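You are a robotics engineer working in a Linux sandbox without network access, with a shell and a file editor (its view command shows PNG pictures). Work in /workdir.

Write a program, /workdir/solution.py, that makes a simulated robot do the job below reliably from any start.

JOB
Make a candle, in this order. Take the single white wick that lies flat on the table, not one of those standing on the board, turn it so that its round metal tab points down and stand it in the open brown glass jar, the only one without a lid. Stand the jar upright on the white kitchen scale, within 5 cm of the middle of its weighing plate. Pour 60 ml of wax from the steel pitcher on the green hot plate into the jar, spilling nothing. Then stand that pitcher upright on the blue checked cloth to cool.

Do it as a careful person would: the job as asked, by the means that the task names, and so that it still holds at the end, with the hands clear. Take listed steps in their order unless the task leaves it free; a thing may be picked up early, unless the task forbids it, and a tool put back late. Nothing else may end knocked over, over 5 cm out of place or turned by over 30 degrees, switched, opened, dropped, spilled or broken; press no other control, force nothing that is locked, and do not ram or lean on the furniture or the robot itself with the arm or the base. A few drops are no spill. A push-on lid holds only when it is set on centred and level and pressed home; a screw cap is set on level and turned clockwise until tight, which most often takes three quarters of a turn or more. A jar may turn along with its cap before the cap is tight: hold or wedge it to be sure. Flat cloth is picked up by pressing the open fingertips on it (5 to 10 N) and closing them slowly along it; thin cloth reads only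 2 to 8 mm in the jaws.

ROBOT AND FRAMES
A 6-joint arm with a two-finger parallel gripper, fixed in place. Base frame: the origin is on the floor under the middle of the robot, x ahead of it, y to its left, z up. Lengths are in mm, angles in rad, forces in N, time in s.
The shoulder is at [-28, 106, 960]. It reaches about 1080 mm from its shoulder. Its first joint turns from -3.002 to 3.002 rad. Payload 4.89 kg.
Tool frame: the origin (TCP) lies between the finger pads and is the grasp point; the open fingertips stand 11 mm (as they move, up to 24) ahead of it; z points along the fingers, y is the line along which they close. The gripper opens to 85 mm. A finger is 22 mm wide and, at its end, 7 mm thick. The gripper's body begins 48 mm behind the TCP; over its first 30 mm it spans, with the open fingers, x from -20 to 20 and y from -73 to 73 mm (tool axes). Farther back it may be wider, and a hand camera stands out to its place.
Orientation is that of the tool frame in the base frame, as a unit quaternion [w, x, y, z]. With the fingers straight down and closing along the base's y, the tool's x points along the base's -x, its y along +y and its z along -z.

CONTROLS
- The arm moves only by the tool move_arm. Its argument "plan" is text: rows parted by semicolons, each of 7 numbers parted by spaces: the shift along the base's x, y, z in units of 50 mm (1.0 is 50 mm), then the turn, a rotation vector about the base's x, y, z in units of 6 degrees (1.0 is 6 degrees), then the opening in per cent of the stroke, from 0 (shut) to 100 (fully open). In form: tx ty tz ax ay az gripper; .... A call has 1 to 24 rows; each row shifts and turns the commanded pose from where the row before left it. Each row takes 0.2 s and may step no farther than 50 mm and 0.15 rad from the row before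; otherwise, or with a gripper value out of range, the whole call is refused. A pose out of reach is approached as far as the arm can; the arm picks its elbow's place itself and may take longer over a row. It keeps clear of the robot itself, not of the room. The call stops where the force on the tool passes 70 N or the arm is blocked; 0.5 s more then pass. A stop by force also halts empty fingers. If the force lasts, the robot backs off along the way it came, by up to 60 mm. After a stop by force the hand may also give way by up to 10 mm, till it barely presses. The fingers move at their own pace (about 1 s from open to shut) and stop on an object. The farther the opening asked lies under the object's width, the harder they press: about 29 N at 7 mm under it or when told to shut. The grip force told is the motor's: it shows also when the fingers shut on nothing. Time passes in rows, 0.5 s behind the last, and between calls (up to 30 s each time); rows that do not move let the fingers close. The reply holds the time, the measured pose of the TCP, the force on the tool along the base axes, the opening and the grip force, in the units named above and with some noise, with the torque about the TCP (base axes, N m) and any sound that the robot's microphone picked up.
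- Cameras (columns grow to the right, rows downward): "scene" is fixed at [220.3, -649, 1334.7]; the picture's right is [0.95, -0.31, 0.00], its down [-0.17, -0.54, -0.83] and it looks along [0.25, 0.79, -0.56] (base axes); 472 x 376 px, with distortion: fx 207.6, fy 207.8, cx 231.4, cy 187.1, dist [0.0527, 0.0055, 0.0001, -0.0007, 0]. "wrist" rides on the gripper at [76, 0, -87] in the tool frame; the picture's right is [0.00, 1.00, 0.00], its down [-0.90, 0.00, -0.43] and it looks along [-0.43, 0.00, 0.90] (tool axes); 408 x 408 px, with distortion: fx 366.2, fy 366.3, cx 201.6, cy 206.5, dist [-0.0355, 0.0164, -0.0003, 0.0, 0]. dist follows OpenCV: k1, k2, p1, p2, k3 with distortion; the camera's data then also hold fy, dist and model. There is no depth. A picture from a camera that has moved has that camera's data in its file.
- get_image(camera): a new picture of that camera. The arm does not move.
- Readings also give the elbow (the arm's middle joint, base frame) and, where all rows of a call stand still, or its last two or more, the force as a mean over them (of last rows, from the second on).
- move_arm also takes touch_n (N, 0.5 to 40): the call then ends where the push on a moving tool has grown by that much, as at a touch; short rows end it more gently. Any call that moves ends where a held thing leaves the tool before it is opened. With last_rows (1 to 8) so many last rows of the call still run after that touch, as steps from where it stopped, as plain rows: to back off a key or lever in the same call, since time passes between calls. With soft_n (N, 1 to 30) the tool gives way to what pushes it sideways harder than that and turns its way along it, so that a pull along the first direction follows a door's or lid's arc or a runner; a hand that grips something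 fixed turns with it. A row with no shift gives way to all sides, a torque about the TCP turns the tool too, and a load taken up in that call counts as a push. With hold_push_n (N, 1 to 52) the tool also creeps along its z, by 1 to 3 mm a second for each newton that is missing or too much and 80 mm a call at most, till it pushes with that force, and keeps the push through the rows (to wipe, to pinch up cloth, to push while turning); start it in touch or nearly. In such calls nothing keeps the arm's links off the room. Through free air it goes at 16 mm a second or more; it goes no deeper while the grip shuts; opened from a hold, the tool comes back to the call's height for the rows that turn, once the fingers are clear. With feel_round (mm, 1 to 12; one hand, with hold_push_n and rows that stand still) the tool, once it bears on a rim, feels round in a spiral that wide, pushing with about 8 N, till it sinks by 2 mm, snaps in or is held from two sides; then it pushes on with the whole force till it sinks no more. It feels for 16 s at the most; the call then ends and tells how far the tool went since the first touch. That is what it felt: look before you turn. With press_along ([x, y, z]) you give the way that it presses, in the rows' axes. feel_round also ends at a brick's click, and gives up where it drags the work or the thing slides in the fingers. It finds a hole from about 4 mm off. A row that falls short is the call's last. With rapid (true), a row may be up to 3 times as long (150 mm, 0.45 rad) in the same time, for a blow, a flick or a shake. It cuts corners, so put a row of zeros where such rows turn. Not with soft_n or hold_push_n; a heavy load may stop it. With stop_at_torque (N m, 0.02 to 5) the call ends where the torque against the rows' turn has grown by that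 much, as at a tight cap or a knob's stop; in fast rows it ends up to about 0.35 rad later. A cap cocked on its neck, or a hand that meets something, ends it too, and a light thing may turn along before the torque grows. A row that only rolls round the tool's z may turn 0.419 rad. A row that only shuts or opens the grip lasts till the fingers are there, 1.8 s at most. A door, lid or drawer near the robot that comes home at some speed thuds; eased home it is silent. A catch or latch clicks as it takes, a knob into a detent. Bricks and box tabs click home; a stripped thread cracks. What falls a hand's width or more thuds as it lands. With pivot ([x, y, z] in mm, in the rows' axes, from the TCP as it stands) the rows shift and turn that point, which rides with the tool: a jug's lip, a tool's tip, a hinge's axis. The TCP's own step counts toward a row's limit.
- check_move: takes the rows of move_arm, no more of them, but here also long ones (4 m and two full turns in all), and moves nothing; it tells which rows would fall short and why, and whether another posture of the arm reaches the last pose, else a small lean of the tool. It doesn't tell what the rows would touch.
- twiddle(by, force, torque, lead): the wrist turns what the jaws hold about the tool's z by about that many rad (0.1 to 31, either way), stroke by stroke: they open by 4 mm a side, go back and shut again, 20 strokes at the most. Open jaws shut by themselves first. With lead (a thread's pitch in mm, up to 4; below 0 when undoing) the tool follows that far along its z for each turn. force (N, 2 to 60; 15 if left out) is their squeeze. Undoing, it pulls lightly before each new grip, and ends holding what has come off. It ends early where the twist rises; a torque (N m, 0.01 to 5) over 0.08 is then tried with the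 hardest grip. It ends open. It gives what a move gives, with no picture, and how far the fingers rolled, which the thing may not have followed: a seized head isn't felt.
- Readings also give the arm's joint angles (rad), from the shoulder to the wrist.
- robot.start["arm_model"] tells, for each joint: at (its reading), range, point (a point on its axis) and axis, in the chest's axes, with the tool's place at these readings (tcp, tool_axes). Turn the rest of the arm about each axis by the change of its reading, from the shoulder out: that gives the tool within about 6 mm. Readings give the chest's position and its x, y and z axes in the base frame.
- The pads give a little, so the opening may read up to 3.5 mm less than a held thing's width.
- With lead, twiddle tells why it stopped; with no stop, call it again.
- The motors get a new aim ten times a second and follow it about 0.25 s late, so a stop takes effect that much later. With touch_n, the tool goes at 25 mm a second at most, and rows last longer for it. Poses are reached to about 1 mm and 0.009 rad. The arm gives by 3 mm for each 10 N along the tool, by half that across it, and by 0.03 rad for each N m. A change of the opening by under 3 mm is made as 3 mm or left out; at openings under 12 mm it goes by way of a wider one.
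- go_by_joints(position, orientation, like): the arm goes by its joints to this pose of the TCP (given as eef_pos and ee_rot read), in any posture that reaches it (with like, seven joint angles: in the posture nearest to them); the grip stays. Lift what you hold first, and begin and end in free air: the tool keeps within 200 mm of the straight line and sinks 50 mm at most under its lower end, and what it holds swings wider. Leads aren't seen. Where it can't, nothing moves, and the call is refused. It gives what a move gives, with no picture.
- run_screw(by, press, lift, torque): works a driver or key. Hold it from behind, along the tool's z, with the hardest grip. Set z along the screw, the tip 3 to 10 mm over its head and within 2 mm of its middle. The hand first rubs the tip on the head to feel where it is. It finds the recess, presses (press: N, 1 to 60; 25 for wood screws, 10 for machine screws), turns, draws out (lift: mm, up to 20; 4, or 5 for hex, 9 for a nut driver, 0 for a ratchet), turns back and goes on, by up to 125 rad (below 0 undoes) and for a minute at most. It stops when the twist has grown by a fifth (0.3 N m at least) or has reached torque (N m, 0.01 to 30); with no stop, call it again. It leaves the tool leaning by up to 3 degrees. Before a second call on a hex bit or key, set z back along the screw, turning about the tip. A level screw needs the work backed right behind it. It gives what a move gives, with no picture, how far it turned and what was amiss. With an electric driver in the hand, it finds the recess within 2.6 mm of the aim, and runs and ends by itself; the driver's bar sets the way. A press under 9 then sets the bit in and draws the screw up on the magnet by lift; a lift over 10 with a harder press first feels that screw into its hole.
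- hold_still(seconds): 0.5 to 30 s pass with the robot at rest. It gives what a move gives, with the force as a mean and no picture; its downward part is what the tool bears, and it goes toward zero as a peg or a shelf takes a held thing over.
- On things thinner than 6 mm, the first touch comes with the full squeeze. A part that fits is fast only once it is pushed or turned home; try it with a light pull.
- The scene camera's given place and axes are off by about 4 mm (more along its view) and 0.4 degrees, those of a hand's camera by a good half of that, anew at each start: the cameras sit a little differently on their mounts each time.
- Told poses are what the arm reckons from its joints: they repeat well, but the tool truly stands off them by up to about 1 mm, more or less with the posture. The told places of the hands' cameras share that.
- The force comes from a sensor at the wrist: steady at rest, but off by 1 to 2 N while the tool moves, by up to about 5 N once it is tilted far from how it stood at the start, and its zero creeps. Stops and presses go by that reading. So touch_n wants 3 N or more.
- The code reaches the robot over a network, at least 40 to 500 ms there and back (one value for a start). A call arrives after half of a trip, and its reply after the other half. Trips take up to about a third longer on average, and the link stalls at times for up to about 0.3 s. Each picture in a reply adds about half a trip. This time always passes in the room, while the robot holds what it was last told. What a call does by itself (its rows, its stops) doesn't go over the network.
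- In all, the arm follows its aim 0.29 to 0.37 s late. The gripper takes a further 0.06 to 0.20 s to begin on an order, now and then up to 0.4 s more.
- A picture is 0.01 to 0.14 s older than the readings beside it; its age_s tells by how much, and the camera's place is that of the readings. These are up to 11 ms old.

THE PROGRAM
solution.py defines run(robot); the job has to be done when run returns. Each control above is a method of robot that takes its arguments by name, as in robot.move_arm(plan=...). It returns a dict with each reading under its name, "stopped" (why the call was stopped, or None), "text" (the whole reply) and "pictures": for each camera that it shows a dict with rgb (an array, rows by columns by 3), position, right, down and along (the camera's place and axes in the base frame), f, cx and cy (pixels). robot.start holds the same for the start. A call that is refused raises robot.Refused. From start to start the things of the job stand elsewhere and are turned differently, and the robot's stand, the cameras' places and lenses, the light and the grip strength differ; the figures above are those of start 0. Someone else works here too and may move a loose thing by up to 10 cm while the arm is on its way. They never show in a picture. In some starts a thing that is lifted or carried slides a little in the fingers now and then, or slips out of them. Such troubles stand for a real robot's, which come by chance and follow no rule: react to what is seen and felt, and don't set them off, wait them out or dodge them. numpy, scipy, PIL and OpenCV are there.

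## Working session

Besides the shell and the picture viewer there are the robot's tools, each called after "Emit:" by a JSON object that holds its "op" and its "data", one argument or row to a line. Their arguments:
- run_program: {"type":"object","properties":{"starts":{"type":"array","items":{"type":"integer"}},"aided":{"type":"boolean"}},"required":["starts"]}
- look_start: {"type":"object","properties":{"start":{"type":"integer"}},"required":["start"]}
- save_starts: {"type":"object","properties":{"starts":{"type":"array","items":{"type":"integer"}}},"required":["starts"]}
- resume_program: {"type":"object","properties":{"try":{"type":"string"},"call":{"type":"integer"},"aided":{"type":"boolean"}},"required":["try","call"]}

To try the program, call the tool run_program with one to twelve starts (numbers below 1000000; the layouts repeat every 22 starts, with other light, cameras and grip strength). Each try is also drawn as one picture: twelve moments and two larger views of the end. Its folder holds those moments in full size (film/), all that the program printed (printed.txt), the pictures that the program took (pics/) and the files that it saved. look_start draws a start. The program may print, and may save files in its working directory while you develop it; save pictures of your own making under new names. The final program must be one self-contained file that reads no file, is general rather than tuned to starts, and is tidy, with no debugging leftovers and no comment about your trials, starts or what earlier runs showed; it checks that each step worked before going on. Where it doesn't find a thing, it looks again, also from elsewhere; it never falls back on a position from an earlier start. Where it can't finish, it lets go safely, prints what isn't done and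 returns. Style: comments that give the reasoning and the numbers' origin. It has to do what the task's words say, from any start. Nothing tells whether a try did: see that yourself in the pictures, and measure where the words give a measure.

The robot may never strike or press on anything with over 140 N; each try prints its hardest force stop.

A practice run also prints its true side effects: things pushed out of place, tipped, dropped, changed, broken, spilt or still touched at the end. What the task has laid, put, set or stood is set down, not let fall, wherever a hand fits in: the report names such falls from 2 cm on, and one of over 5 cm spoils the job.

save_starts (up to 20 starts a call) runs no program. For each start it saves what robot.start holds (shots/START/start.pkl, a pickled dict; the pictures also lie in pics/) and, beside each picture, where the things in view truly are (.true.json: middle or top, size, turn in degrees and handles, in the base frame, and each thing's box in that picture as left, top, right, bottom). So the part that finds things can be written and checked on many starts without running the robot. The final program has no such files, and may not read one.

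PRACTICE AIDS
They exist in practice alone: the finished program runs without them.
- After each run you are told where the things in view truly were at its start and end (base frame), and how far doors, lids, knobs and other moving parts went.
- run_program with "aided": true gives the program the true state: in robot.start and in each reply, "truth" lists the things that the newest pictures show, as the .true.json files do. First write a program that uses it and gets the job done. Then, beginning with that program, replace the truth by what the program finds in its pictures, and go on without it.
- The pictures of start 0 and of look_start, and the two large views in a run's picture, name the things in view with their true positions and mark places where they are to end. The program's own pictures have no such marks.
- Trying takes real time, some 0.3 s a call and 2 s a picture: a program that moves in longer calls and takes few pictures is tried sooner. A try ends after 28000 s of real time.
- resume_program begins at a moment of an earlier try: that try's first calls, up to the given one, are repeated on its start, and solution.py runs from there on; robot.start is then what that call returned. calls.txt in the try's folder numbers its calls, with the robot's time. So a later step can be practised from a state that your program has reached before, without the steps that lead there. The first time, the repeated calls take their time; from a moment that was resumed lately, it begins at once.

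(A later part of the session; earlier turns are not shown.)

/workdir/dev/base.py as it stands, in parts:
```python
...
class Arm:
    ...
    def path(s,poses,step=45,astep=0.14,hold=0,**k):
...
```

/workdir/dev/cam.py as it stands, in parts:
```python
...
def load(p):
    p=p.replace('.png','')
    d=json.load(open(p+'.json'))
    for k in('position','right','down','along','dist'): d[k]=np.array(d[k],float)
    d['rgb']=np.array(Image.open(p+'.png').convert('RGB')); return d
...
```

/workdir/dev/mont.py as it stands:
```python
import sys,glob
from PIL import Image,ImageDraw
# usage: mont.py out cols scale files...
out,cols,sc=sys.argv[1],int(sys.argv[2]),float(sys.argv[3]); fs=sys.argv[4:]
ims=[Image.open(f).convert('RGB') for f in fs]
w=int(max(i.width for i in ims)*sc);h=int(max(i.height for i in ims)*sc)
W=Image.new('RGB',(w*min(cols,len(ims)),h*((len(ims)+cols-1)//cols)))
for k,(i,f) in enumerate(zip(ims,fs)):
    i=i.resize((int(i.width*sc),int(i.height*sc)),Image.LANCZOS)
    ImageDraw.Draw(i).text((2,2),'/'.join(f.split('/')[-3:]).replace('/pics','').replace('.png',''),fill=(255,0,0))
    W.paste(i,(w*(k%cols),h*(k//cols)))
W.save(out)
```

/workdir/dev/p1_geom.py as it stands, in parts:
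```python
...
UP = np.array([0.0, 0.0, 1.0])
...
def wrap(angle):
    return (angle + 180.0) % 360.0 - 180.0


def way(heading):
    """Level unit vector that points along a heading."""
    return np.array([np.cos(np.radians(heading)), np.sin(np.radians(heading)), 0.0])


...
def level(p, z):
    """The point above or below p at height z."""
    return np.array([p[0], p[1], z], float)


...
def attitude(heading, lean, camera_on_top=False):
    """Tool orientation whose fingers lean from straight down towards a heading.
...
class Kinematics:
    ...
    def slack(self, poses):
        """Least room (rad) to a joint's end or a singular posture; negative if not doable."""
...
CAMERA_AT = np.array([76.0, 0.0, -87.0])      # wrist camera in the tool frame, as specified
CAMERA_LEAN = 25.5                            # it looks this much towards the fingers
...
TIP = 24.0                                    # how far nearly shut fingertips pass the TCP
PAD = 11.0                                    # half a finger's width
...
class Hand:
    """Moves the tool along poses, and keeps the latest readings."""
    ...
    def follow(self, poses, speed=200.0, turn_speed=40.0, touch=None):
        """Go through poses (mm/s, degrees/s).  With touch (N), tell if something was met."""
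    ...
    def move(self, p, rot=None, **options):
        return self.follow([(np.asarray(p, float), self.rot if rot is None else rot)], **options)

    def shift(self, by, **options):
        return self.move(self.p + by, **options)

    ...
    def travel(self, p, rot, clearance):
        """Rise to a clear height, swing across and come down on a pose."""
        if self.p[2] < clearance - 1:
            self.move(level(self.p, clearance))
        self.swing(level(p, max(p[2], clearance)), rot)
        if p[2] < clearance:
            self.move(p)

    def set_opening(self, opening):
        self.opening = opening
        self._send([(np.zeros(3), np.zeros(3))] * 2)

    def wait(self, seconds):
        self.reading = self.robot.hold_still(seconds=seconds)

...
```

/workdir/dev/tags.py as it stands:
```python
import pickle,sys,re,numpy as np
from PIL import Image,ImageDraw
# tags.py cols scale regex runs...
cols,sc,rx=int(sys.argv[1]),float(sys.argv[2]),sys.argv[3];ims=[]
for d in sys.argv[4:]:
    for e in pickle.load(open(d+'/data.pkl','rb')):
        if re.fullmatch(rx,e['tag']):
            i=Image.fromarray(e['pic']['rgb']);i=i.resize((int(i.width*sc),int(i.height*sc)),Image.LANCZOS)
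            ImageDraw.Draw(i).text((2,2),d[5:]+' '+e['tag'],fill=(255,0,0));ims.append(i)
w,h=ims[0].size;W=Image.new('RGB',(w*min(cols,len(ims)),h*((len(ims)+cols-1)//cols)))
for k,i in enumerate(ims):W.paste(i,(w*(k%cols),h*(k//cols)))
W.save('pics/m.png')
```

Emit:
{"op": "run_program", "data": {
  "starts": [2,4,7,8,9,10,12,13,14,15],
  "aided": true
}}

```text
start 2: the program ran to its end; ended at 317 s after 199 calls; force stops 0; side effects: none; picture: runs/019_start2/film.png
truly, at the start (base frame, mm): waxed wick middle [495.0, 6.0, 745.0], turned -90.0 degrees; candle jar middle [616.0, 84.0, 783.0], turned -176.0 degrees; kitchen scale pan top [778.0, 390.0, 758.0], turned -90.0 degrees; pouring pitcher middle [1021.0, -15.0, 871.0], turned -135.0 degrees; cleaning cloth middle [700.0, -337.0, 741.0], its own corners [[565.0, -215.0, 741.0], [579.0, -471.0, 741.0], [834.0, -460.0, 741.0], [823.0, -201.0, 742.0]], 100% lying open; teaspoon middle [660.0, -120.0, 747.0], turned -80.0 degrees; soy wax block middle [728.0, 72.0, 751.0], turned -84.0 degrees; petal bowl middle [770.0, -110.0, 768.0], turned -90.0 degrees; soy wax block middle [725.0, 130.0, 751.0], turned -82.0 degrees; soy wax block middle [778.0, 72.0, 751.0], turned -90.0 degrees; wax tray middle [750.0, 130.0, 749.0], turned -87.0 degrees; soy wax block middle [722.0, 188.0, 751.0], turned -93.0 degrees; soy wax block middle [775.0, 130.0, 751.0], turned -88.0 degrees
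truly, at the end (base frame, mm): candle jar middle [784.0, 383.0, 801.0], turned -105.0 degrees; kitchen scale pan top [778.0, 390.0, 758.0], turned -90.0 degrees; pouring pitcher middle [687.0, -338.0, 798.0], turned 5.0 degrees; cleaning cloth middle [700.0, -337.0, 741.0], its own corners [[565.0, -215.0, 741.0], [579.0, -471.0, 741.0], [834.0, -460.0, 741.0], [823.0, -201.0, 742.0]], 100% lying open; teaspoon middle [660.0, -120.0, 747.0], turned -80.0 degrees; petal bowl middle [770.0, -110.0, 768.0], turned -90.0 degrees; spray bottle middle [980.0, -420.0, 875.0], turned 110.0 degrees
truly, parts that move: heat dial turns from 0 (shut) to 150 (open) degrees: 0 at the start, 0 to 0 on the way, 0 at the end; kitchen scale tare button slides from 0 (shut) to 2 (open) mm: -0 at the start, -0 to -0 on the way, -0 at the end
turn wick 20 0

start 4: the program ran to its end; ended at 64 s after 40 calls; force stops 0; side effects: none; picture: runs/019_start4/film.png
truly, at the start (base frame, mm): waxed wick middle [545.0, 106.0, 745.0], turned -90.0 degrees; candle jar middle [583.0, 405.0, 783.0], turned 79.0 degrees; kitchen scale pan top [828.0, 490.0, 758.0], turned -90.0 degrees; pouring pitcher middle [1059.0, 86.0, 871.0], turned 82.0 degrees; cleaning cloth middle [750.0, -237.0, 741.0], its own corners [[615.0, -115.0, 741.0], [629.0, -371.0, 741.0], [884.0, -360.0, 741.0], [873.0, -101.0, 742.0]], 100% lying open; teaspoon middle [710.0, -20.0, 747.0], turned -80.0 degrees; petal bowl middle [820.0, -10.0, 768.0], turned -90.0 degrees; soy wax block middle [778.0, 172.0, 751.0], turned -84.0 degrees
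truly, at the end (base frame, mm): waxed wick middle [582.0, 405.0, 805.0], turned 175.0 degrees; candle jar middle [583.0, 405.0, 783.0], turned 79.0 degrees; kitchen scale pan top [828.0, 490.0, 758.0], turned -90.0 degrees; pouring pitcher middle [1059.0, 86.0, 871.0], turned 82.0 degrees; cleaning cloth middle [750.0, -237.0, 741.0], its own corners [[615.0, -115.0, 741.0], [629.0, -371.0, 741.0], [884.0, -360.0, 741.0], [873.0, -101.0, 742.0]], 100% lying open; jar lid middle [550.0, 550.0, 747.0], turned -90.0 degrees; kitchen scale tare button middle [724.0, 435.0, 759.0], slid to -0.0 (shut 0.0, open 2.0); soy wax block middle [772.0, 288.0, 751.0], turned -93.0 degrees; kitchen scale middle [810.0, 490.0, 749.0], turned -90.0 degrees; soy wax block middle [775.0, 230.0, 751.0], turned -82.0 degrees; soy wax block middle [822.0, 288.0, 751.0], turned -86.0 degrees; wax tray middle [800.0, 230.0, 749.0], turned -87.0 degrees; soy wax block middle [825.0, 230.0, 751.0], turned -88.0 degrees; soy wax block middle [778.0, 172.0, 751.0], turned -84.0 degrees; pen middle [811.0, 630.0, 744.0], turned 6.0 degrees; soy wax block middle [828.0, 172.0, 751.0], turned -90.0 degrees
truly, parts that move: heat dial turns from 0 (shut) to 150 (open) degrees: 0 at the start, 0 to 0 on the way, 0 at the end; kitchen scale tare button slides from 0 (shut) to 2 (open) mm: -0 at the start, -0 to -0 on the way, -0 at the end
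halted after jar_wick_top a pose was out of reach

start 7: the program ran to its end; ended at 292 s after 171 calls; force stops 0; side effects: none; picture: runs/019_start7/film.png
truly, at the start (base frame, mm): candle jar middle [382.0, 376.0, 783.0], turned -137.0 degrees; kitchen scale pan top [778.0, 440.0, 758.0], turned -90.0 degrees; pouring pitcher middle [1029.0, 25.0, 871.0], turned -14.0 degrees; cleaning cloth middle [700.0, -287.0, 741.0], its own corners [[565.0, -165.0, 741.0], [579.0, -421.0, 741.0], [834.0, -410.0, 741.0], [823.0, -151.0, 742.0]], 100% lying open; jar lid middle [500.0, 500.0, 747.0], turned -90.0 degrees
truly, at the end (base frame, mm): pouring pitcher middle [689.0, -288.0, 798.0], turned 5.0 degrees; cleaning cloth middle [700.0, -287.0, 741.0], its own corners [[565.0, -165.0, 741.0], [579.0, -421.0, 741.0], [834.0, -410.0, 741.0], [823.0, -151.0, 742.0]], 100% lying open; teaspoon middle [660.0, -70.0, 747.0], turned -80.0 degrees; spray bottle trigger middle [993.0, -404.0, 965.0], turned to -0.0 degrees (shut 0.0, open 20.0); petal bowl middle [770.0, -60.0, 768.0], turned -90.0 degrees; spray bottle middle [980.0, -370.0, 875.0], turned 110.0 degrees
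truly, parts that move: heat dial turns from 0 (shut) to 150 (open) degrees: 0 at the start, 0 to 0 on the way, 0 at the end; kitchen scale tare button slides from 0 (shut) to 2 (open) mm: -0 at the start, -0 to -0 on the way, -0 at the end; spray bottle trigger turns from 0 (shut) to 20 (open) degrees: -0 at the start, -0 to -0 on the way, -0 at the end
turn wick 30 180

start 8: the program ran to its end; ended at 71 s after 40 calls; force stops 0; side effects: none; picture: runs/019_start8/film.png
truly, at the start (base frame, mm): waxed wick middle [545.0, 56.0, 745.0], turned -90.0 degrees; candle jar middle [544.0, 235.0, 783.0], turned 34.0 degrees; kitchen scale pan top [828.0, 440.0, 758.0], turned -90.0 degrees; pouring pitcher middle [1048.0, 58.0, 871.0], turned -122.0 degrees; cleaning cloth middle [750.0, -287.0, 741.0], its own corners [[615.0, -165.0, 741.0], [629.0, -421.0, 741.0], [884.0, -410.0, 741.0], [873.0, -151.0, 742.0]], 100% lying open
truly, at the end (base frame, mm): waxed wick middle [554.0, 228.0, 805.0], turned 164.0 degrees; candle jar middle [544.0, 235.0, 783.0], turned 34.0 degrees; kitchen scale pan top [828.0, 440.0, 758.0], turned -90.0 degrees; pouring pitcher middle [1048.0, 58.0, 871.0], turned -122.0 degrees; cleaning cloth middle [750.0, -287.0, 741.0], its own corners [[615.0, -165.0, 741.0], [629.0, -421.0, 741.0], [884.0, -410.0, 741.0], [873.0, -151.0, 742.0]], 100% lying open; soy wax block middle [772.0, 238.0, 751.0], turned -93.0 degrees; jar lid middle [550.0, 500.0, 747.0], turned -90.0 degrees; soy wax block middle [775.0, 180.0, 751.0], turned -82.0 degrees; soy wax block middle [778.0, 122.0, 751.0], turned -84.0 degrees; wax tray middle [800.0, 180.0, 749.0], turned -87.0 degrees; soy wax block middle [822.0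, 238.0, 751.0], turned -86.0 degrees; soy wax block middle [825.0, 180.0, 751.0], turned -88.0 degrees; soy wax block middle [828.0, 122.0, 751.0], turned -90.0 degrees; kitchen scale middle [810.0, 440.0, 749.0], turned -90.0 degrees; teaspoon middle [710.0, -70.0, 747.0], turned -80.0 degrees
truly, parts that move: heat dial turns from 0 (shut) to 150 (open) degrees: 0 at the start, 0 to 0 on the way, 0 at the end; kitchen scale tare button slides from 0 (shut) to 2 (open) mm: -0 at the start, -0 to -0 on the way, -0 at the end
halted after jar_wick_top a pose was out of reach

start 9: the program ran to its end; ended at 269 s after 156 calls; force stops 0; side effects: pitcher is still touched; picture: runs/019_start9/film.png
truly, at the start (base frame, mm): waxed wick middle [495.0, 6.0, 745.0], turned -90.0 degrees; candle jar middle [492.0, 358.0, 783.0], turned 78.0 degrees; kitchen scale pan top [778.0, 390.0, 758.0], turned -90.0 degrees; pouring pitcher middle [1001.0, -12.0, 871.0], turned 71.0 degrees; cleaning cloth middle [700.0, -337.0, 741.0], its own corners [[565.0, -215.0, 741.0], [579.0, -471.0, 741.0], [834.0, -460.0, 741.0], [823.0, -201.0, 742.0]], 100% lying open; teaspoon middle [660.0, -120.0, 747.0], turned -80.0 degrees; petal bowl middle [770.0, -110.0, 768.0], turned -90.0 degrees; soy wax block middle [728.0, 72.0, 751.0], turned -84.0 degrees
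truly, at the end (base frame, mm): pouring pitcher middle [704.0, -335.0, 826.0], turned 6.0 degrees; cleaning cloth middle [700.0, -337.0, 741.0], its own corners [[565.0, -215.0, 741.0], [579.0, -471.0, 741.0], [834.0, -460.0, 741.0], [823.0, -201.0, 742.0]], 100% lying open; teaspoon middle [660.0, -120.0, 747.0], turned -80.0 degrees; petal bowl middle [770.0, -110.0, 768.0], turned -90.0 degrees; spray bottle middle [980.0, -420.0, 875.0], turned 110.0 degrees; spray bottle trigger middle [993.0, -454.0, 965.0], turned to -0.0 degrees (shut 0.0, open 20.0); soy wax block middle [728.0, 72.0, 751.0], turned -84.0 degrees; heat dial middle [894.0, 10.0, 771.0], turned to 0.0 degrees (shut 0.0, open 150.0); soy wax block middle [778.0, 72.0, 751.0], turned -90.0 degrees
truly, parts that move: heat dial turns from 0 (shut) to 150 (open) degrees: 0 at the start, 0 to 0 on the way, 0 at the end; kitchen scale tare button slides from 0 (shut) to 2 (open) mm: -0 at the start, -0 to -0 on the way, -0 at the end; spray bottle trigger turns from 0 (shut) to 20 (open) degrees: -0 at the start, -0 to -0 on the way, -0 at the end
turn wick 20 0
halted after cloth_touch stopped in row 5: the arm was blocked (forearm on something outside); the commanded pose is now the measured one

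start 10: the program ran to its end; ended at 68 s after 40 calls; force stops 0; side effects: none; picture: runs/019_start10/film.png
truly, at the start (base frame, mm): waxed wick middle [545.0, 56.0, 745.0], turned -90.0 degrees; candle jar middle [609.0, 393.0, 783.0], turned 88.0 degrees; kitchen scale pan top [828.0, 440.0, 758.0], turned -90.0 degrees; pouring pitcher middle [1050.0, 70.0, 871.0], turned 144.0 degrees; cleaning cloth middle [750.0, -287.0, 741.0], its own corners [[615.0, -165.0, 741.0], [629.0, -421.0, 741.0], [884.0, -410.0, 741.0], [873.0, -151.0, 742.0]], 100% lying open; teaspoon middle [710.0, -70.0, 747.0], turned -80.0 degrees
truly, at the end (base frame, mm): waxed wick middle [606.0, 394.0, 805.0], turned 166.0 degrees; candle jar middle [609.0, 393.0, 783.0], turned 88.0 degrees; kitchen scale pan top [828.0, 440.0, 758.0], turned -90.0 degrees; pouring pitcher middle [1050.0, 70.0, 871.0], turned 144.0 degrees; cleaning cloth middle [750.0, -287.0, 741.0], its own corners [[615.0, -165.0, 741.0], [629.0, -421.0, 741.0], [884.0, -410.0, 741.0], [873.0, -151.0, 742.0]], 100% lying open; jar lid middle [550.0, 500.0, 747.0], turned -90.0 degrees; kitchen scale tare button middle [724.0, 385.0, 759.0], slid to -0.0 (shut 0.0, open 2.0); kitchen scale middle [810.0, 440.0, 749.0], turned -90.0 degrees; soy wax block middle [772.0, 238.0, 751.0], turned -93.0 degrees; soy wax block middle [822.0, 238.0, 751.0], turned -86.0 degrees; soy wax block middle [775.0, 180.0, 751.0], turned -82.0 degrees; pen middle [811.0, 580.0, 744.0], turned 6.0 degrees; wax tray middle [800.0, 180.0, 749.0], turned -87.0 degrees; pen middle [803.0, 616.0, 744.0], turned 1.0 degrees; soy wax block middle [825.0, 180.0, 751.0], turned -88.0 degrees; soy wax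 block middle [778.0, 122.0, 751.0], turned -84.0 degrees
truly, parts that move: heat dial turns from 0 (shut) to 150 (open) degrees: 0 at the start, 0 to 0 on the way, 0 at the end; kitchen scale tare button slides from 0 (shut) to 2 (open) mm: -0 at the start, -0 to -0 on the way, -0 at the end
halted after jar_wick_top a pose was out of reach

start 12: the program ran to its end; ended at 268 s after 181 calls; force stops 0; side effects: none; picture: runs/019_start12/film.png
truly, at the start (base frame, mm): waxed wick middle [495.0, 56.0, 745.0], turned -90.0 degrees; candle jar middle [526.0, 174.0, 783.0], turned 62.0 degrees; kitchen scale pan top [778.0, 440.0, 758.0], turned -90.0 degrees; pouring pitcher middle [1027.0, 87.0, 871.0], turned 148.0 degrees; cleaning cloth middle [700.0, -287.0, 741.0], its own corners [[565.0, -165.0, 741.0], [579.0, -421.0, 741.0], [834.0, -410.0, 741.0], [823.0, -151.0, 742.0]], 100% lying open; soy wax block middle [728.0, 122.0, 751.0], turned -84.0 degrees; soy wax block middle [725.0, 180.0, 751.0], turned -82.0 degrees; wax tray middle [750.0, 180.0, 749.0], turned -87.0 degrees; soy wax block middle [722.0, 238.0, 751.0], turned -93.0 degrees; soy wax block middle [778.0, 122.0, 751.0], turned -90.0 degrees; soy wax block middle [775.0, 180.0, 751.0], turned -88.0 degrees; soy wax block middle [772.0, 238.0, 751.0], turned -86.0 degrees; petal bowl middle [770.0, -60.0, 768.0], turned -90.0 degrees; teaspoon middle [660.0, -70.0, 747.0], turned -80.0 degrees; heat dial middle [894.0, 60.0, 771.0], turned to 0.0 degrees (shut 0.0, open 150.0)
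truly, at the end (base frame, mm): candle jar middle [782.0, 432.0, 801.0], turned -17.0 degrees; kitchen scale pan top [778.0, 440.0, 758.0], turned -90.0 degrees; pouring pitcher middle [686.0, -286.0, 798.0], turned 4.0 degrees; cleaning cloth middle [700.0, -287.0, 741.0], its own corners [[565.0, -165.0, 741.0], [579.0, -421.0, 741.0], [834.0, -410.0, 741.0], [823.0, -151.0, 742.0]], 100% lying open; teaspoon middle [660.0, -70.0, 747.0], turned -80.0 degrees; spray bottle trigger middle [992.0, -405.0, 965.0], turned to -0.0 degrees (shut 0.0, open 20.0); petal bowl middle [770.0, -60.0, 768.0], turned -90.0 degrees; spray bottle middle [980.0, -370.0, 875.0], turned 110.0 degrees
truly, parts that move: heat dial turns from 0 (shut) to 150 (open) degrees: 0 at the start, 0 to 0 on the way, 0 at the end; kitchen scale tare button slides from 0 (shut) to 2 (open) mm: -0 at the start, -0 to -0 on the way, -0 at the end; spray bottle trigger turns from 0 (shut) to 20 (open) degrees: -0 at the start, -0 to -0 on the way, -0 at the end
turn wick 30 180

start 13: the program ran to its end; ended at 274 s after 176 calls; force stops 0; side effects: none; picture: runs/019_start13/film.png
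truly, at the start (base frame, mm): waxed wick middle [495.0, 6.0, 745.0], turned -90.0 degrees; candle jar middle [536.0, 268.0, 783.0], turned 5.0 degrees; kitchen scale pan top [778.0, 390.0, 758.0], turned -90.0 degrees; pouring pitcher middle [1032.0, 28.0, 871.0], turned -158.0 degrees; cleaning cloth middle [700.0, -337.0, 741.0], its own corners [[565.0, -215.0, 741.0], [579.0, -471.0, 741.0], [834.0, -460.0, 741.0], [823.0, -201.0, 742.0]], 100% lying open
truly, at the end (base frame, mm): candle jar middle [783.0, 383.0, 801.0], turned 56.0 degrees; kitchen scale pan top [778.0, 390.0, 758.0], turned -90.0 degrees; pouring pitcher middle [688.0, -338.0, 798.0], turned 6.0 degrees; cleaning cloth middle [700.0, -337.0, 741.0], its own corners [[565.0, -215.0, 741.0], [579.0, -471.0, 741.0], [834.0, -460.0, 741.0], [823.0, -201.0, 742.0]], 100% lying open; teaspoon middle [660.0, -120.0, 747.0], turned -80.0 degrees; spray bottle trigger middle [993.0, -454.0, 965.0], turned to -0.0 degrees (shut 0.0, open 20.0); petal bowl middle [770.0, -110.0, 768.0], turned -90.0 degrees; spray bottle middle [980.0, -420.0, 875.0], turned 110.0 degrees
truly, parts that move: heat dial turns from 0 (shut) to 150 (open) degrees: 0 at the start, 0 to 0 on the way, 0 at the end; kitchen scale tare button slides from 0 (shut) to 2 (open) mm: -0 at the start, -0 to -0 on the way, -0 at the end; spray bottle trigger turns from 0 (shut) to 20 (open) degrees: -0 at the start, -0 to -0 on the way, -0 at the end
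turn wick 20 0

start 14: the program ran to its end; ended at 303 s after 167 calls; force stops 0; side effects: none; picture: runs/019_start14/film.png
truly, at the start (base frame, mm): waxed wick middle [445.0, 106.0, 745.0], turned -90.0 degrees; candle jar middle [432.0, 342.0, 783.0], turned -27.0 degrees; kitchen scale pan top [728.0, 490.0, 758.0], turned -90.0 degrees; pouring pitcher middle [992.0, 122.0, 871.0], turned 61.0 degrees; cleaning cloth middle [650.0, -237.0, 741.0], its own corners [[515.0, -115.0, 741.0], [529.0, -371.0, 741.0], [784.0, -360.0, 741.0], [773.0, -101.0, 742.0]], 100% lying open; kitchen scale tare button middle [624.0, 435.0, 759.0], slid to -0.0 (shut 0.0, open 2.0); jar lid middle [450.0, 550.0, 747.0], turned -90.0 degrees
truly, at the end (base frame, mm): candle jar middle [733.0, 482.0, 801.0], turned -137.0 degrees; kitchen scale pan top [728.0, 490.0, 758.0], turned -90.0 degrees; pouring pitcher middle [637.0, -239.0, 798.0], turned 5.0 degrees; cleaning cloth middle [650.0, -237.0, 741.0], its own corners [[515.0, -115.0, 741.0], [529.0, -371.0, 741.0], [784.0, -360.0, 741.0], [773.0, -101.0, 742.0]], 100% lying open; teaspoon middle [610.0, -20.0, 747.0], turned -80.0 degrees; petal bowl middle [720.0, -10.0, 768.0], turned -90.0 degrees; spray bottle middle [930.0, -320.0, 875.0], turned 110.0 degrees; spray bottle trigger middle [942.0, -355.0, 965.0], turned to -0.0 degrees (shut 0.0, open 20.0); soy wax block middle [678.0, 172.0, 751.0], turned -84.0 degrees
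truly, parts that move: kitchen scale tare button slides from 0 (shut) to 2 (open) mm: -0 at the start, -0 to -0 on the way, -0 at the end; spray bottle trigger turns from 0 (shut) to 20 (open) degrees: -0 at the start, -0 to -0 on the way, -0 at the end; heat dial turns from 0 (shut) to 150 (open) degrees: 0 at the start, 0 to 0 on the way, 0 at the end
turn wick 50 180
halted after cloth_down a pose was out of reach

start 15: the program ran to its end; ended at 97 s after 59 calls; force stops 0; side effects: none; picture: runs/019_start15/film.png
truly, at the start (base frame, mm): waxed wick middle [495.0, 106.0, 745.0], turned -90.0 degrees; candle jar middle [425.0, 309.0, 783.0], turned -26.0 degrees; kitchen scale pan top [778.0, 490.0, 758.0], turned -90.0 degrees; pouring pitcher middle [1028.0, 81.0, 871.0], turned 157.0 degrees; cleaning cloth middle [700.0, -237.0, 741.0], its own corners [[565.0, -115.0, 741.0], [579.0, -371.0, 741.0], [834.0, -360.0, 741.0], [823.0, -101.0, 742.0]], 100% lying open
truly, at the end (base frame, mm): waxed wick middle [427.0, 309.0, 805.0], turned -65.0 degrees; candle jar middle [425.0, 309.0, 783.0], turned -26.0 degrees; kitchen scale pan top [778.0, 490.0, 758.0], turned -90.0 degrees; pouring pitcher middle [1028.0, 81.0, 871.0], turned 157.0 degrees; cleaning cloth middle [700.0, -237.0, 741.0], its own corners [[565.0, -115.0, 741.0], [579.0, -371.0, 741.0], [834.0, -360.0, 741.0], [823.0, -101.0, 742.0]], 100% lying open; jar lid middle [500.0, 550.0, 747.0], turned -90.0 degrees; soy wax block middle [722.0, 288.0, 751.0], turned -93.0 degrees; soy wax block middle [725.0, 230.0, 751.0], turned -82.0 degrees; soy wax block middle [728.0, 172.0, 751.0], turned -84.0 degrees; wax tray middle [750.0, 230.0, 749.0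], turned -87.0 degrees; soy wax block middle [772.0, 288.0, 751.0], turned -86.0 degrees; soy wax block middle [775.0, 230.0, 751.0], turned -88.0 degrees; soy wax block middle [778.0, 172.0, 751.0], turned -90.0 degrees; kitchen scale middle [760.0, 490.0, 749.0], turned -90.0 degrees
truly, parts that move: spray bottle trigger turns from 0 (shut) to 20 (open) degrees: -0 at the start, -0 to -0 on the way, -0 at the end; heat dial turns from 0 (shut) to 150 (open) degrees: 0 at the start, 0 to 0 on the way, 0 at the end; kitchen scale tare button slides from 0 (shut) to 2 (open) mm: -0 at the start, -0 to -0 on the way, -0 at the end
turn wick 30 180
halted after jar_wick_top a pose was out of reach
```

```bash
cd /workdir; python - <<'E'
import pickle,glob,numpy as np,sys
sys.path.insert(0,'dev')
from scipy.spatial.transform import Rotation as Ro
# report in-hand changes and unexplained moves
def rot(t):
    return Ro.from_euler('ZY',[t['yaw'],t['tilt']],degrees=True).as_matrix()
for d in sorted(glob.glob('runs/019_*')):
    log=pickle.load(open(d+'/data.pkl','rb')); o=[]
    for e in log:
        p,R=e['pose'];g=e['tag']
        n='waxed wick' if g in('wick_grip','wick_held','jar_wick_far','jar_wick_above','wick_touch') else 'candle jar' if g in('jar_grip','jar_held','jar_over','jar_down') else 'pouring pitcher' if g in('pinch_held','handle_grip','handle_held','pour_near','pour36','poured','cloth_far','cloth_near','cloth_touch','cloth_down') else None
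        if n:
            t=e['truth'][n]; q=R.T@(np.array(t['centre'])-p)
            o.append('%s(%d,%d,%d|%d)'%(g.split('_')[-1],*np.round(q),t['tilt']))
    print(d,'grip',max(e['grip'] for e in log),' '.join(o))
E
```

```text
runs/019_start10 grip 19.4 grip(23,1,48|94) held(24,0,48|94) far(24,1,48|37) above(24,0,49|0) touch(24,0,48|0)
runs/019_start12 grip 43.2 grip(23,2,48|94) held(24,2,47|94) far(24,2,48|37) above(23,2,48|2) touch(23,1,48|1) grip(9,0,8|0) held(9,0,8|0) over(10,0,9|0) down(9,-1,8|0) held(27,28,65|1) held(54,-56,37|1) grip(-18,0,67|0) held(-17,0,67|28) near(-17,0,67|28) pour36(-18,0,67|36) poured(-17,0,67|36) far(-17,0,67|28) near(-16,0,67|21) touch(-17,0,67|20) down(-17,0,67|1)
runs/019_start13 grip 40.3 grip(24,0,47|94) held(24,0,47|94) far(23,0,50|33) above(22,0,50|4) touch(22,0,51|4) grip(8,0,8|0) held(8,0,9|0) over(9,0,8|0) down(8,0,8|0) held(26,-60,65|1) held(54,-57,38|0) grip(-18,0,66|0) held(-18,1,66|28) near(-19,0,66|28) pour36(-18,0,66|36) poured(-18,0,66|36) far(-23,0,68|31) near(-23,0,67|21) touch(-22,0,67|19) down(-22,0,67|1)
runs/019_start14 grip 27.2 grip(23,1,48|94) held(23,1,48|94) far(23,0,48|37) above(24,0,48|1) touch(24,0,48|1) grip(9,0,9|0) held(9,0,9|0) over(10,0,9|0) down(9,0,8|0) held(53,-57,39|1) grip(-18,0,66|0) held(-17,0,66|28) near(-17,0,66|28) pour36(-17,0,67|36) poured(-18,1,67|36) far(-18,0,67|28) near(-17,0,67|21) touch(-18,0,66|20) down(-18,0,67|0)
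runs/019_start15 grip 37.1 grip(24,1,49|94) held(24,0,48|94) far(24,1,48|37) above(24,0,49|0) touch(24,0,48|0)
runs/019_start2 grip 34.4 grip(24,1,48|94) held(24,0,48|94) far(24,0,48|37) above(24,1,48|1) touch(24,0,48|0) grip(9,0,8|0) held(9,0,9|0) over(10,0,8|0) down(9,0,8|0) held(23,-49,69|1) held(28,27,64|1) held(53,-57,38|1) grip(-18,0,66|0) held(-17,0,66|28) near(-18,0,66|28) pour36(-17,0,66|36) poured(-17,0,66|36) far(-17,0,66|28) near(-17,0,66|19) touch(-17,0,66|20) down(-17,0,66|1)
runs/019_start4 grip 35.0 grip(23,0,48|94) held(23,0,48|94) far(24,0,48|37) above(23,0,48|0) touch(23,0,48|0)
runs/019_start7 grip 26.5 grip(25,0,48|94) held(24,0,48|94) far(25,0,48|36) above(25,1,49|0) touch(24,0,48|0) grip(9,0,9|0) held(9,0,9|0) over(10,0,9|0) down(9,1,9|0) held(55,-38,36|1) grip(-18,0,65|0) held(-17,0,66|28) near(-18,0,66|28) pour36(-17,0,65|35) poured(-18,0,66|36) far(-18,0,66|28) near(-18,0,66|20) touch(-18,0,66|19) down(-18,0,66|1)
runs/019_start8 grip 16.5 grip(23,-2,48|94) held(23,0,50|90) far(21,0,53|30) above(20,-1,53|7) touch(20,-1,53|7)
runs/019_start9 grip 21.2 grip(24,0,48|94) held(24,0,48|94) far(23,0,47|37) above(23,1,49|1) touch(23,1,48|1) grip(9,-1,8|0) held(9,0,8|0) over(9,-1,8|0) down(9,0,8|0) held(53,-58,40|0) grip(-18,0,67|0) held(-21,1,65|31) near(-32,0,58|43) pour36(-31,1,58|36) poured(-31,1,59|36) far(-34,1,55|33) near(-33,1,56|20) touch(-33,1,55|19)
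```

```bash
cd /workdir && python - <<'E'
import pickle,glob,numpy as np
for d in sorted(glob.glob('runs/01[89]_*')):
    log=pickle.load(open(d+'/data.pkl','rb')); prev={};o=[]
    for e in log:
        for n,t in e['truth'].items():
            if n in('soy wax block','pen','blotter strip','finished candle') : continue
            c=np.array(t.get('centre',t.get('top',[0,0,0])))
            if n in prev and np.linalg.norm(c-prev[n])>6:
                g=e['tag']
                mine=(n=='waxed wick' and g not in('survey4','jar_top')) or (n=='candle jar' and g in('jar_held','jar_over','jar_down')) or (n=='pouring pitcher' and (g.startswith(('pour','cloth','pinch_held','handle_held')) ))
                if not mine: o.append('%s@%s %s'%(n,g,(c-prev[n]).astype(int)))
            prev[n]=c
    print(d,max(e['grip'] for e in log),o[:8])
print(sorted(log[-1]['truth']))
E
for s in 0 1 2 3 4 5; do python -c "
import pickle;s=pickle.load(open('/workdir/shots/$s/start.pkl','rb'));print([k for k in s if k not in('pictures','arm_model')]) if $s==0 else 0"; done; python - <<'E'
import pickle
print(pickle.load(open('/workdir/shots/0/start.pkl','rb'))['text'][:1500])
E
```

```text
runs/018_start1 37.5 ['pouring pitcher@pitcher_top [ 2  0 -6]']
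runs/018_start2 33.6 []
runs/018_start3 28.3 []
runs/018_start5 27.5 []
runs/019_start10 19.4 []
runs/019_start12 43.2 ['pouring pitcher@pitcher_top [-1  0 -6]']
runs/019_start13 40.3 ['pouring pitcher@pitcher_top [ 0  1 -7]']
runs/019_start14 27.2 []
runs/019_start15 37.1 []
runs/019_start2 34.4 ['pouring pitcher@pitcher_top [ 1  0 -6]', 'pouring pitcher@pitcher_top [ 0  1 -6]']
runs/019_start4 35.0 []
runs/019_start7 26.5 ['pouring pitcher@pitcher_top [-1  0 -6]']
runs/019_start8 16.5 []
runs/019_start9 21.2 []
['blotter strip', 'candle jar', 'cleaning cloth', 'heat dial', 'hot plate', 'hot plate cord', 'hot plate plug', 'jar lid', 'kitchen scale', 'kitchen scale pan', 'kitchen scale tare button', 'pen', 'petal bowl', 'pouring pitcher', 'rubber stamp', 'scent wheel chart', 'soy wax block', 'spray bottle', 'spray bottle trigger', 'teaspoon', 'wax tray', 'waxed wick']
['stopped', 'text', 'time', 'eef_pos', 'ee_rot', 'force', 'wrist_torque', 'width', 'gripper_force', 'joint angles', 'elbow', 'chest position', 'chest axes']
time: 0.0
eef_pos: [268.8, 347.4, 1166.6]
ee_rot: [0.001, 0.0, 1.0, 0.0]
force: [0.0, 0.0, 0.0]
wrist_torque: [0.0, 0.0, 0.0]
width: 85.1
gripper_force: 0.1
joint angles: [0.693, -0.257, 0.0, 1.731, 1.477, 1.571, 0.693]
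elbow: [-27.1, -62.9, 1371.0]
chest position: [0.1, -0.0, 960.1]
chest axes: [[1.0, -0.0002, 0.0], [0.0002, 1.0, 0.0], [0.0, 0.0, 1.0]]
```

```bash
cd /workdir && python - <<'E'
import pickle,glob,json,numpy as np
for d in sorted(glob.glob('runs/01[89]_*')):
    log=pickle.load(open(d+'/data.pkl','rb')); s=d.split('start')[1]; T0={}
    for f in glob.glob(f'shots/{s}/**/*.true.json',recursive=True):
        j=json.load(open(f)); j=j if isinstance(j,list) else j.get('things',j)
        for t in j: T0.setdefault(t['name'],[]).append(np.array(t.get('centre',t.get('top',[0,0,0]))))
    T=[e for e in log if e['tag']=='survey4'][0]['truth']
    print(d,[(n,int(min(np.linalg.norm(c-np.array(T[n].get('centre',T[n].get('top')))) for c in T0[n]))) for n in('waxed wick','candle jar','pouring pitcher','cleaning cloth','kitchen scale pan') if n in T0 and n in T])
E
python dev/tags.py 5 0.7 'wick_held|jar_wick_far|jar_wick_above|wick_touch|wick_stood' runs/019_start8 runs/019_start13; cp pics/m.png pics/a.png;  python dev/tags.py 5 0.7 'handle_held|pour_near|pour36|poured|cloth_touch' runs/019_start9; python dev/mont.py pics/m2.png 1 1 pics/a.png pics/m.png; python -c "
from PIL import Image
i=Image.open('/workdir/pics/m2.png');i.crop((0,0,i.width,860)).save('/workdir/pics/m2.png')"
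```

```text
runs/018_start1 [('waxed wick', 0), ('candle jar', 0), ('pouring pitcher', 0), ('cleaning cloth', 0), ('kitchen scale pan', 0)]
runs/018_start2 [('waxed wick', 0), ('candle jar', 0), ('pouring pitcher', 0), ('cleaning cloth', 0), ('kitchen scale pan', 0)]
runs/018_start3 [('waxed wick', 0), ('candle jar', 0), ('pouring pitcher', 0), ('cleaning cloth', 0), ('kitchen scale pan', 0)]
runs/018_start5 [('waxed wick', 0), ('candle jar', 0), ('pouring pitcher', 0), ('cleaning cloth', 0), ('kitchen scale pan', 0)]
runs/019_start10 [('waxed wick', 0), ('candle jar', 0), ('pouring pitcher', 0), ('cleaning cloth', 0), ('kitchen scale pan', 0)]
runs/019_start12 [('waxed wick', 0), ('candle jar', 0), ('pouring pitcher', 0), ('cleaning cloth', 0), ('kitchen scale pan', 0)]
runs/019_start13 [('waxed wick', 0), ('candle jar', 0), ('pouring pitcher', 0), ('cleaning cloth', 0), ('kitchen scale pan', 0)]
runs/019_start14 [('waxed wick', 0), ('candle jar', 0), ('pouring pitcher', 0), ('cleaning cloth', 0), ('kitchen scale pan', 0)]
runs/019_start15 [('waxed wick', 0), ('candle jar', 0), ('pouring pitcher', 0), ('cleaning cloth', 0), ('kitchen scale pan', 0)]
runs/019_start2 [('waxed wick', 0), ('candle jar', 0), ('pouring pitcher', 0), ('cleaning cloth', 0), ('kitchen scale pan', 0)]
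runs/019_start4 [('waxed wick', 0), ('candle jar', 0), ('pouring pitcher', 0), ('cleaning cloth', 0), ('kitchen scale pan', 0)]
runs/019_start7 [('candle jar', 0), ('pouring pitcher', 0), ('cleaning cloth', 0), ('kitchen scale pan', 0)]
runs/019_start8 [('waxed wick', 0), ('candle jar', 0), ('pouring pitcher', 0), ('cleaning cloth', 0), ('kitchen scale pan', 0)]
runs/019_start9 [('waxed wick', 0), ('candle jar', 0), ('pouring pitcher', 0), ('cleaning cloth', 0), ('kitchen scale pan', 0)]
```

View /workdir/pics/m2.png

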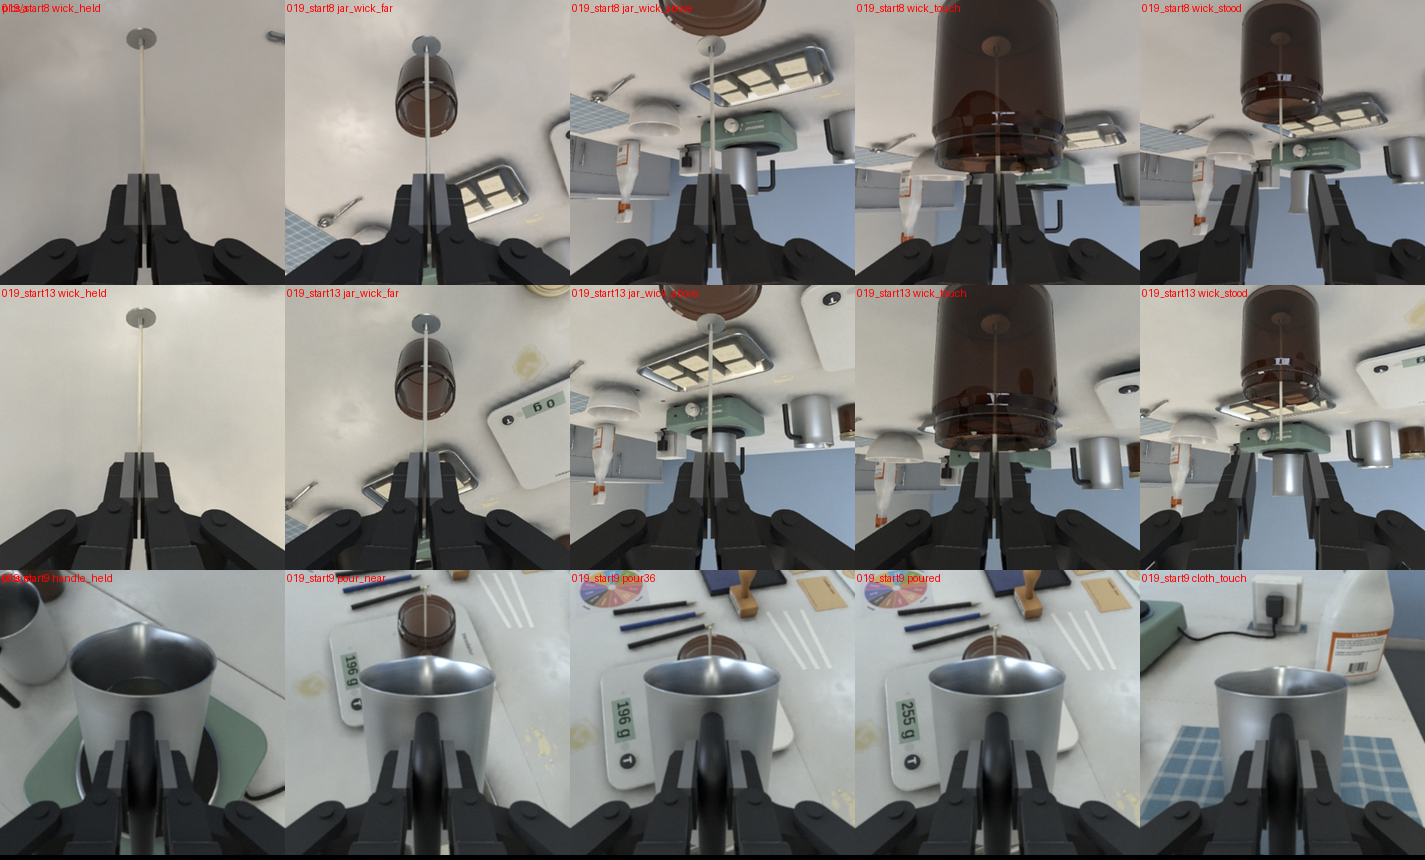

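```bash
cd /workdir && cat > dev/exp2.py <<'E'
def run(robot):
    h=Hand(robot); T={}
    def see():
        r=robot.get_image(camera='wrist')
        for t in r['truth']:
            if t['name']=='pouring pitcher' and t['foot_top_z'][0]<750 and t['centre'][1]>200: continue
            T[t['name']]=t
        return T['pouring pitcher']
    def look(target,dist,tilt=0,heading=0,top=False,clear=950):
        R=attitude(heading,tilt+(CAMERA_LEAN if top else -CAMERA_LEAN),top)
        cam=np.array(target,float)+dist*(UP*np.cos(np.radians(tilt))-way(heading)*np.sin(np.radians(tilt)))
        h.travel(cam-R@CAMERA_AT,R,clear); return see()
    look([950,20,740],560,25)
    plate=level(T['hot plate']['centre'],814)
    def pit():
        t=T['pouring pitcher']; return level(np.array(t['centre'])+23.5*way(t['yaw']),814),t['yaw']
    def pinch(B,H,side,lean=45):
        R=attitude(H,lean)
        corner=B+way(H+90*side)*43.5+[0,0,115-17]
        return corner-R@[PAD,0,TIP],R
    for k in range(4):
        B,yaw=pit()
        if abs(yaw-20)<10: break
        goal=plate+[-15,0,0]
        best=None
        for side in(1,-1):
            ends=[H for H in range(-60,61,5) if h.model.slack([pinch(goal+[0,0,z],H,side) for z in (0,40)])>0.1]
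            for H0 in range(-60,61,5):
                sl=h.model.slack([pinch(B+[0,0,z],H0,side) for z in (0,40)])
                if not 50<abs(wrap(H0+90*side-yaw))<135 or sl<0.1: continue
                for H1 in ends:
                    cc=(-abs(wrap(20-yaw-H1+H0))-0.02*(abs(H0)+abs(H1)),H0,H1,side)
                    if best is None or cc>best: best=cc
        _,H0,H1,side=best; need=H1-H0
        p,R=pinch(B,H0,side)
        h.opening=32
        h.travel(p+[0,0,40],R,1000)
        h.move(p,speed=40); h.set_opening(0)
        h.shift([0,0,5],speed=15)
        h.follow([pinch(B+(goal-B)*t+[0,0,5],H0+need*t,side) for t in np.linspace(0,1,int(abs(need)/4)+4)[1:]])
        t=see(); print('pinch',H0,H1,side,yaw,'->',t['yaw'],t['tilt'],t['centre'],h.width)
        h.shift([0,0,-9],speed=10,touch=5); h.set_opening(32)
        h.shift([0,0,40],speed=60); see()
    h.opening=40
    for k,(lean,s) in enumerate([(20,-6),(30,-6),(40,-6),(40,0),(50,-6),(60,-6)]):
      try:
        B,yaw=pit(); R=attitude(yaw,lean); e=way(yaw)
        corner=R@[-PAD,0,TIP]
        G=B-e*(45+corner@e)+UP*(101+s*np.cos(np.radians(lean)))
        if h.model.slack([(G,R),(G-R[:,2]*60,R)])<0.03: print(lean,'no'); continue
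        if k==0: h.travel(G-R[:,2]*60,R,1000)
        h.move(G-R[:,2]*60,R); h.move(G-e*4,speed=50); see(); h.set_opening(0); g=h.reading['gripper_force']
        h.set_opening(22); h.move(G,speed=10); h.set_opening(0)
        h.shift([0,0,15],speed=20); h.wait(1.5); a=see()['tilt']
        h.shift([0,0,30],speed=40); h.wait(1); b=see()['tilt']
        for _ in range(3): h.follow([(h.p+UP*25,R),(h.p,R)],speed=130)
        h.wait(10); c=see()['tilt']
        print(lean,s,'G',np.round((G-B)@e),np.round((G-B)[2]),'grip',g,'w',h.width,'tilt',a,b,c)
        h.shift([0,0,-45],speed=12); h.set_opening(40); h.shift(-R[:,2]*60,speed=60); see()
      except Halted as ex: print(lean,ex); break
E
cat dev/p1_geom.py dev/p2_view.py dev/exp2.py > solution.py
```

```text
(no output)
```

Emit:
{"op": "run_program", "data": {
  "starts": [8],
  "aided": true
}}

```text
start 8: the program crashed; ended at 6 s after 2 calls; force stops 0; side effects: none; picture: runs/020_start8/film.png
truly, at the start (base frame, mm): waxed wick middle [545.0, 56.0, 745.0], turned -90.0 degrees; candle jar middle [544.0, 235.0, 783.0], turned 34.0 degrees; kitchen scale pan top [828.0, 440.0, 758.0], turned -90.0 degrees; pouring pitcher middle [1048.0, 58.0, 871.0], turned -122.0 degrees; cleaning cloth middle [750.0, -287.0, 741.0], its own corners [[615.0, -165.0, 741.0], [629.0, -421.0, 741.0], [884.0, -410.0, 741.0], [873.0, -151.0, 742.0]], 100% lying open
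truly, at the end (base frame, mm): waxed wick middle [545.0, 56.0, 745.0], turned -90.0 degrees; candle jar middle [544.0, 235.0, 783.0], turned 34.0 degrees; kitchen scale pan top [828.0, 440.0, 758.0], turned -90.0 degrees; pouring pitcher middle [1048.0, 58.0, 871.0], turned -122.0 degrees; cleaning cloth middle [750.0, -287.0, 741.0], its own corners [[615.0, -165.0, 741.0], [629.0, -421.0, 741.0], [884.0, -410.0, 741.0], [873.0, -151.0, 742.0]], 100% lying open; petal bowl middle [820.0, -60.0, 768.0], turned -90.0 degrees; heat dial middle [944.0, 60.0, 771.0], turned to 0.0 degrees (shut 0.0, open 150.0); soy wax block middle [778.0, 122.0, 751.0], turned -84.0 degrees; soy wax block middle [828.0, 122.0, 751.0], turned -90.0 degrees; teaspoon middle [710.0, -70.0, 747.0], turned -80.0 degrees; soy wax block middle [775.0, 180.0, 751.0], turned -82.0 degrees; soy wax block middle [825.0, 180.0, 751.0], turned -88.0 degrees; wax tray middle [800.0, 180.0, 749.0], turned -87.0 degrees
truly, parts that move: heat dial turns from 0 (shut) to 150 (open) degrees: 0 at the start, 0 to 0 on the way, 0 at the end
Traceback (most recent call last):
  File "solution.py", line 273, in run
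    plate=level(T['hot plate']['centre'],814)
                ~^^^^^^^^^^^^^
KeyError: 'hot plate'
```

```bash
cd /workdir && sed -i 's/look(\[950,20,740\],560,25)/look([1040,40,800],460,20,18,True)/' dev/exp2.py && cat dev/p1_geom.py dev/p2_view.py dev/exp2.py > solution.py
```

```text
(no output)
```

Emit:
{"op": "run_program", "data": {
  "starts": [8],
  "aided": true
}}

```text
start 8: the program ran to its end; ended at 326 s after 161 calls; force stops 0; side effects: none; picture: runs/021_start8/film.png
truly, at the start (base frame, mm): waxed wick middle [545.0, 56.0, 745.0], turned -90.0 degrees; candle jar middle [544.0, 235.0, 783.0], turned 34.0 degrees; kitchen scale pan top [828.0, 440.0, 758.0], turned -90.0 degrees; pouring pitcher middle [1048.0, 58.0, 871.0], turned -122.0 degrees; cleaning cloth middle [750.0, -287.0, 741.0], its own corners [[615.0, -165.0, 741.0], [629.0, -421.0, 741.0], [884.0, -410.0, 741.0], [873.0, -151.0, 742.0]], 100% lying open
truly, at the end (base frame, mm): waxed wick middle [545.0, 56.0, 745.0], turned -90.0 degrees; candle jar middle [544.0, 235.0, 783.0], turned 34.0 degrees; kitchen scale pan top [828.0, 440.0, 758.0], turned -90.0 degrees; pouring pitcher middle [1026.0, 49.0, 871.0], turned 21.0 degrees; cleaning cloth middle [750.0, -287.0, 741.0], its own corners [[615.0, -165.0, 741.0], [629.0, -421.0, 741.0], [884.0, -410.0, 741.0], [873.0, -151.0, 742.0]], 100% lying open; heat dial middle [944.0, 60.0, 771.0], turned to 0.0 degrees (shut 0.0, open 150.0); hot plate middle [1070.0, 60.0, 777.0], turned -90.0 degrees; petal bowl middle [820.0, -60.0, 768.0], turned -90.0 degrees; soy wax block middle [828.0, 122.0, 751.0], turned -90.0 degrees; wax tray middle [800.0, 180.0, 749.0], turned -87.0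 degrees; teaspoon middle [710.0, -70.0, 747.0], turned -80.0 degrees; hot plate cord middle [1156.0, -146.0, 748.0]; pouring pitcher middle [1089.0, 288.0, 797.0], turned 30.0 degrees; hot plate plug middle [1188.0, -230.0, 802.0], turned -90.0 degrees; spray bottle middle [1030.0, -370.0, 875.0], turned 110.0 degrees
truly, parts that move: heat dial turns from 0 (shut) to 150 (open) degrees: 0 at the start, 0 to 0 on the way, 0 at the end
pinch 15 60 1 -122.0 -> -76.0 0 [1048.0, 82.0, 871.0] 4.8
pinch -55 40 -1 -76.0 -> 22.0 1 [1032.0, 49.0, 876.0] 6.1
20 -6 G -64.0 95.0 grip 21.7 w 12.5 tilt 1 1 2
30 -6 G -67.0 96.0 grip 21.8 w 12.5 tilt 4 4 4
40 -6 G -69.0 96.0 grip 21.8 w 12.5 tilt 2 2 6
40 0 G -69.0 101.0 grip 21.9 w 12.8 tilt 0 0 1
50 -6 G -70.0 97.0 grip 22.2 w 12.8 tilt 2 2 4
60 -6 G -71.0 98.0 grip 21.8 w 12.8 tilt 0 0 1
```

```bash
cd /workdir && grep -n get_image runs/021_start8/calls.txt | head -7; cat > dev/exp3.py <<'E'
def run(robot):
    h=Hand(robot); T={}
    def see():
        r=robot.get_image(camera='wrist')
        for t in r['truth']:
            if t['name']=='pouring pitcher' and t['foot_top_z'][0]<750 and t['centre'][1]>200: continue
            T[t['name']]=t
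        return T['pouring pitcher']
    def pit():
        t=T['pouring pitcher']; return level(np.array(t['centre'])+23.5*way(t['yaw']),814),t['yaw']
    see(); h.opening=40
    for k,(lean,z,gap) in enumerate([(60,98,-1),(60,94,-1),(60,102,-1),(66,98,-1),(66,94,-1),(72,98,-1),(72,94,-1),(60,98,2),(55,100,-1)]):
      try:
        B,yaw=pit(); R=attitude(yaw,lean,True); e=way(yaw)
        corner=R@[PAD,0,TIP]
        G=B-e*(44.5+gap+corner@e)+UP*z
        if h.model.slack([(G,R),(G-R[:,2]*60,R)])<0.03: print(lean,'no'); continue
        if k==0: h.travel(G-R[:,2]*60,R,1000)
        h.move(G-R[:,2]*60,R); h.move(G,speed=50); h.set_opening(0); g=h.reading['gripper_force']; t=see(); off=(G-pit()[0])@e
        h.shift([0,0,15],speed=20); h.wait(1.5); a=see()['tilt']
        h.shift([0,0,30],speed=40); h.set_opening(11.3); g2=h.reading['gripper_force']; h.wait(1); b=see()['tilt']
        for _ in range(3): h.follow([(h.p+UP*25,R),(h.p,R)],speed=130)
        h.wait(10); c=see()['tilt']
        print(lean,z,gap,'G %.1f'%off,'grip',g,g2,'w',h.width,'tilt',t['tilt'],a,b,c)
        if c>8:
            h.shift([0,0,-45],speed=12,touch=3); h.move(G,speed=12)
        else: h.shift([0,0,-45],speed=12)
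        h.set_opening(40); h.shift(-R[:,2]*60,speed=60); see()
      except Halted as ex: print(lean,ex); break
E
cat dev/p1_geom.py dev/p2_view.py dev/exp3.py > solution.py
```

```text
2:2 6.0 s get_image
9:9 22.8 s get_image
13:13 28.4 s get_image
22:22 48.1 s get_image
26:26 54.2 s get_image
32:32 62.9 s get_image
39:39 74.3 s get_image
```

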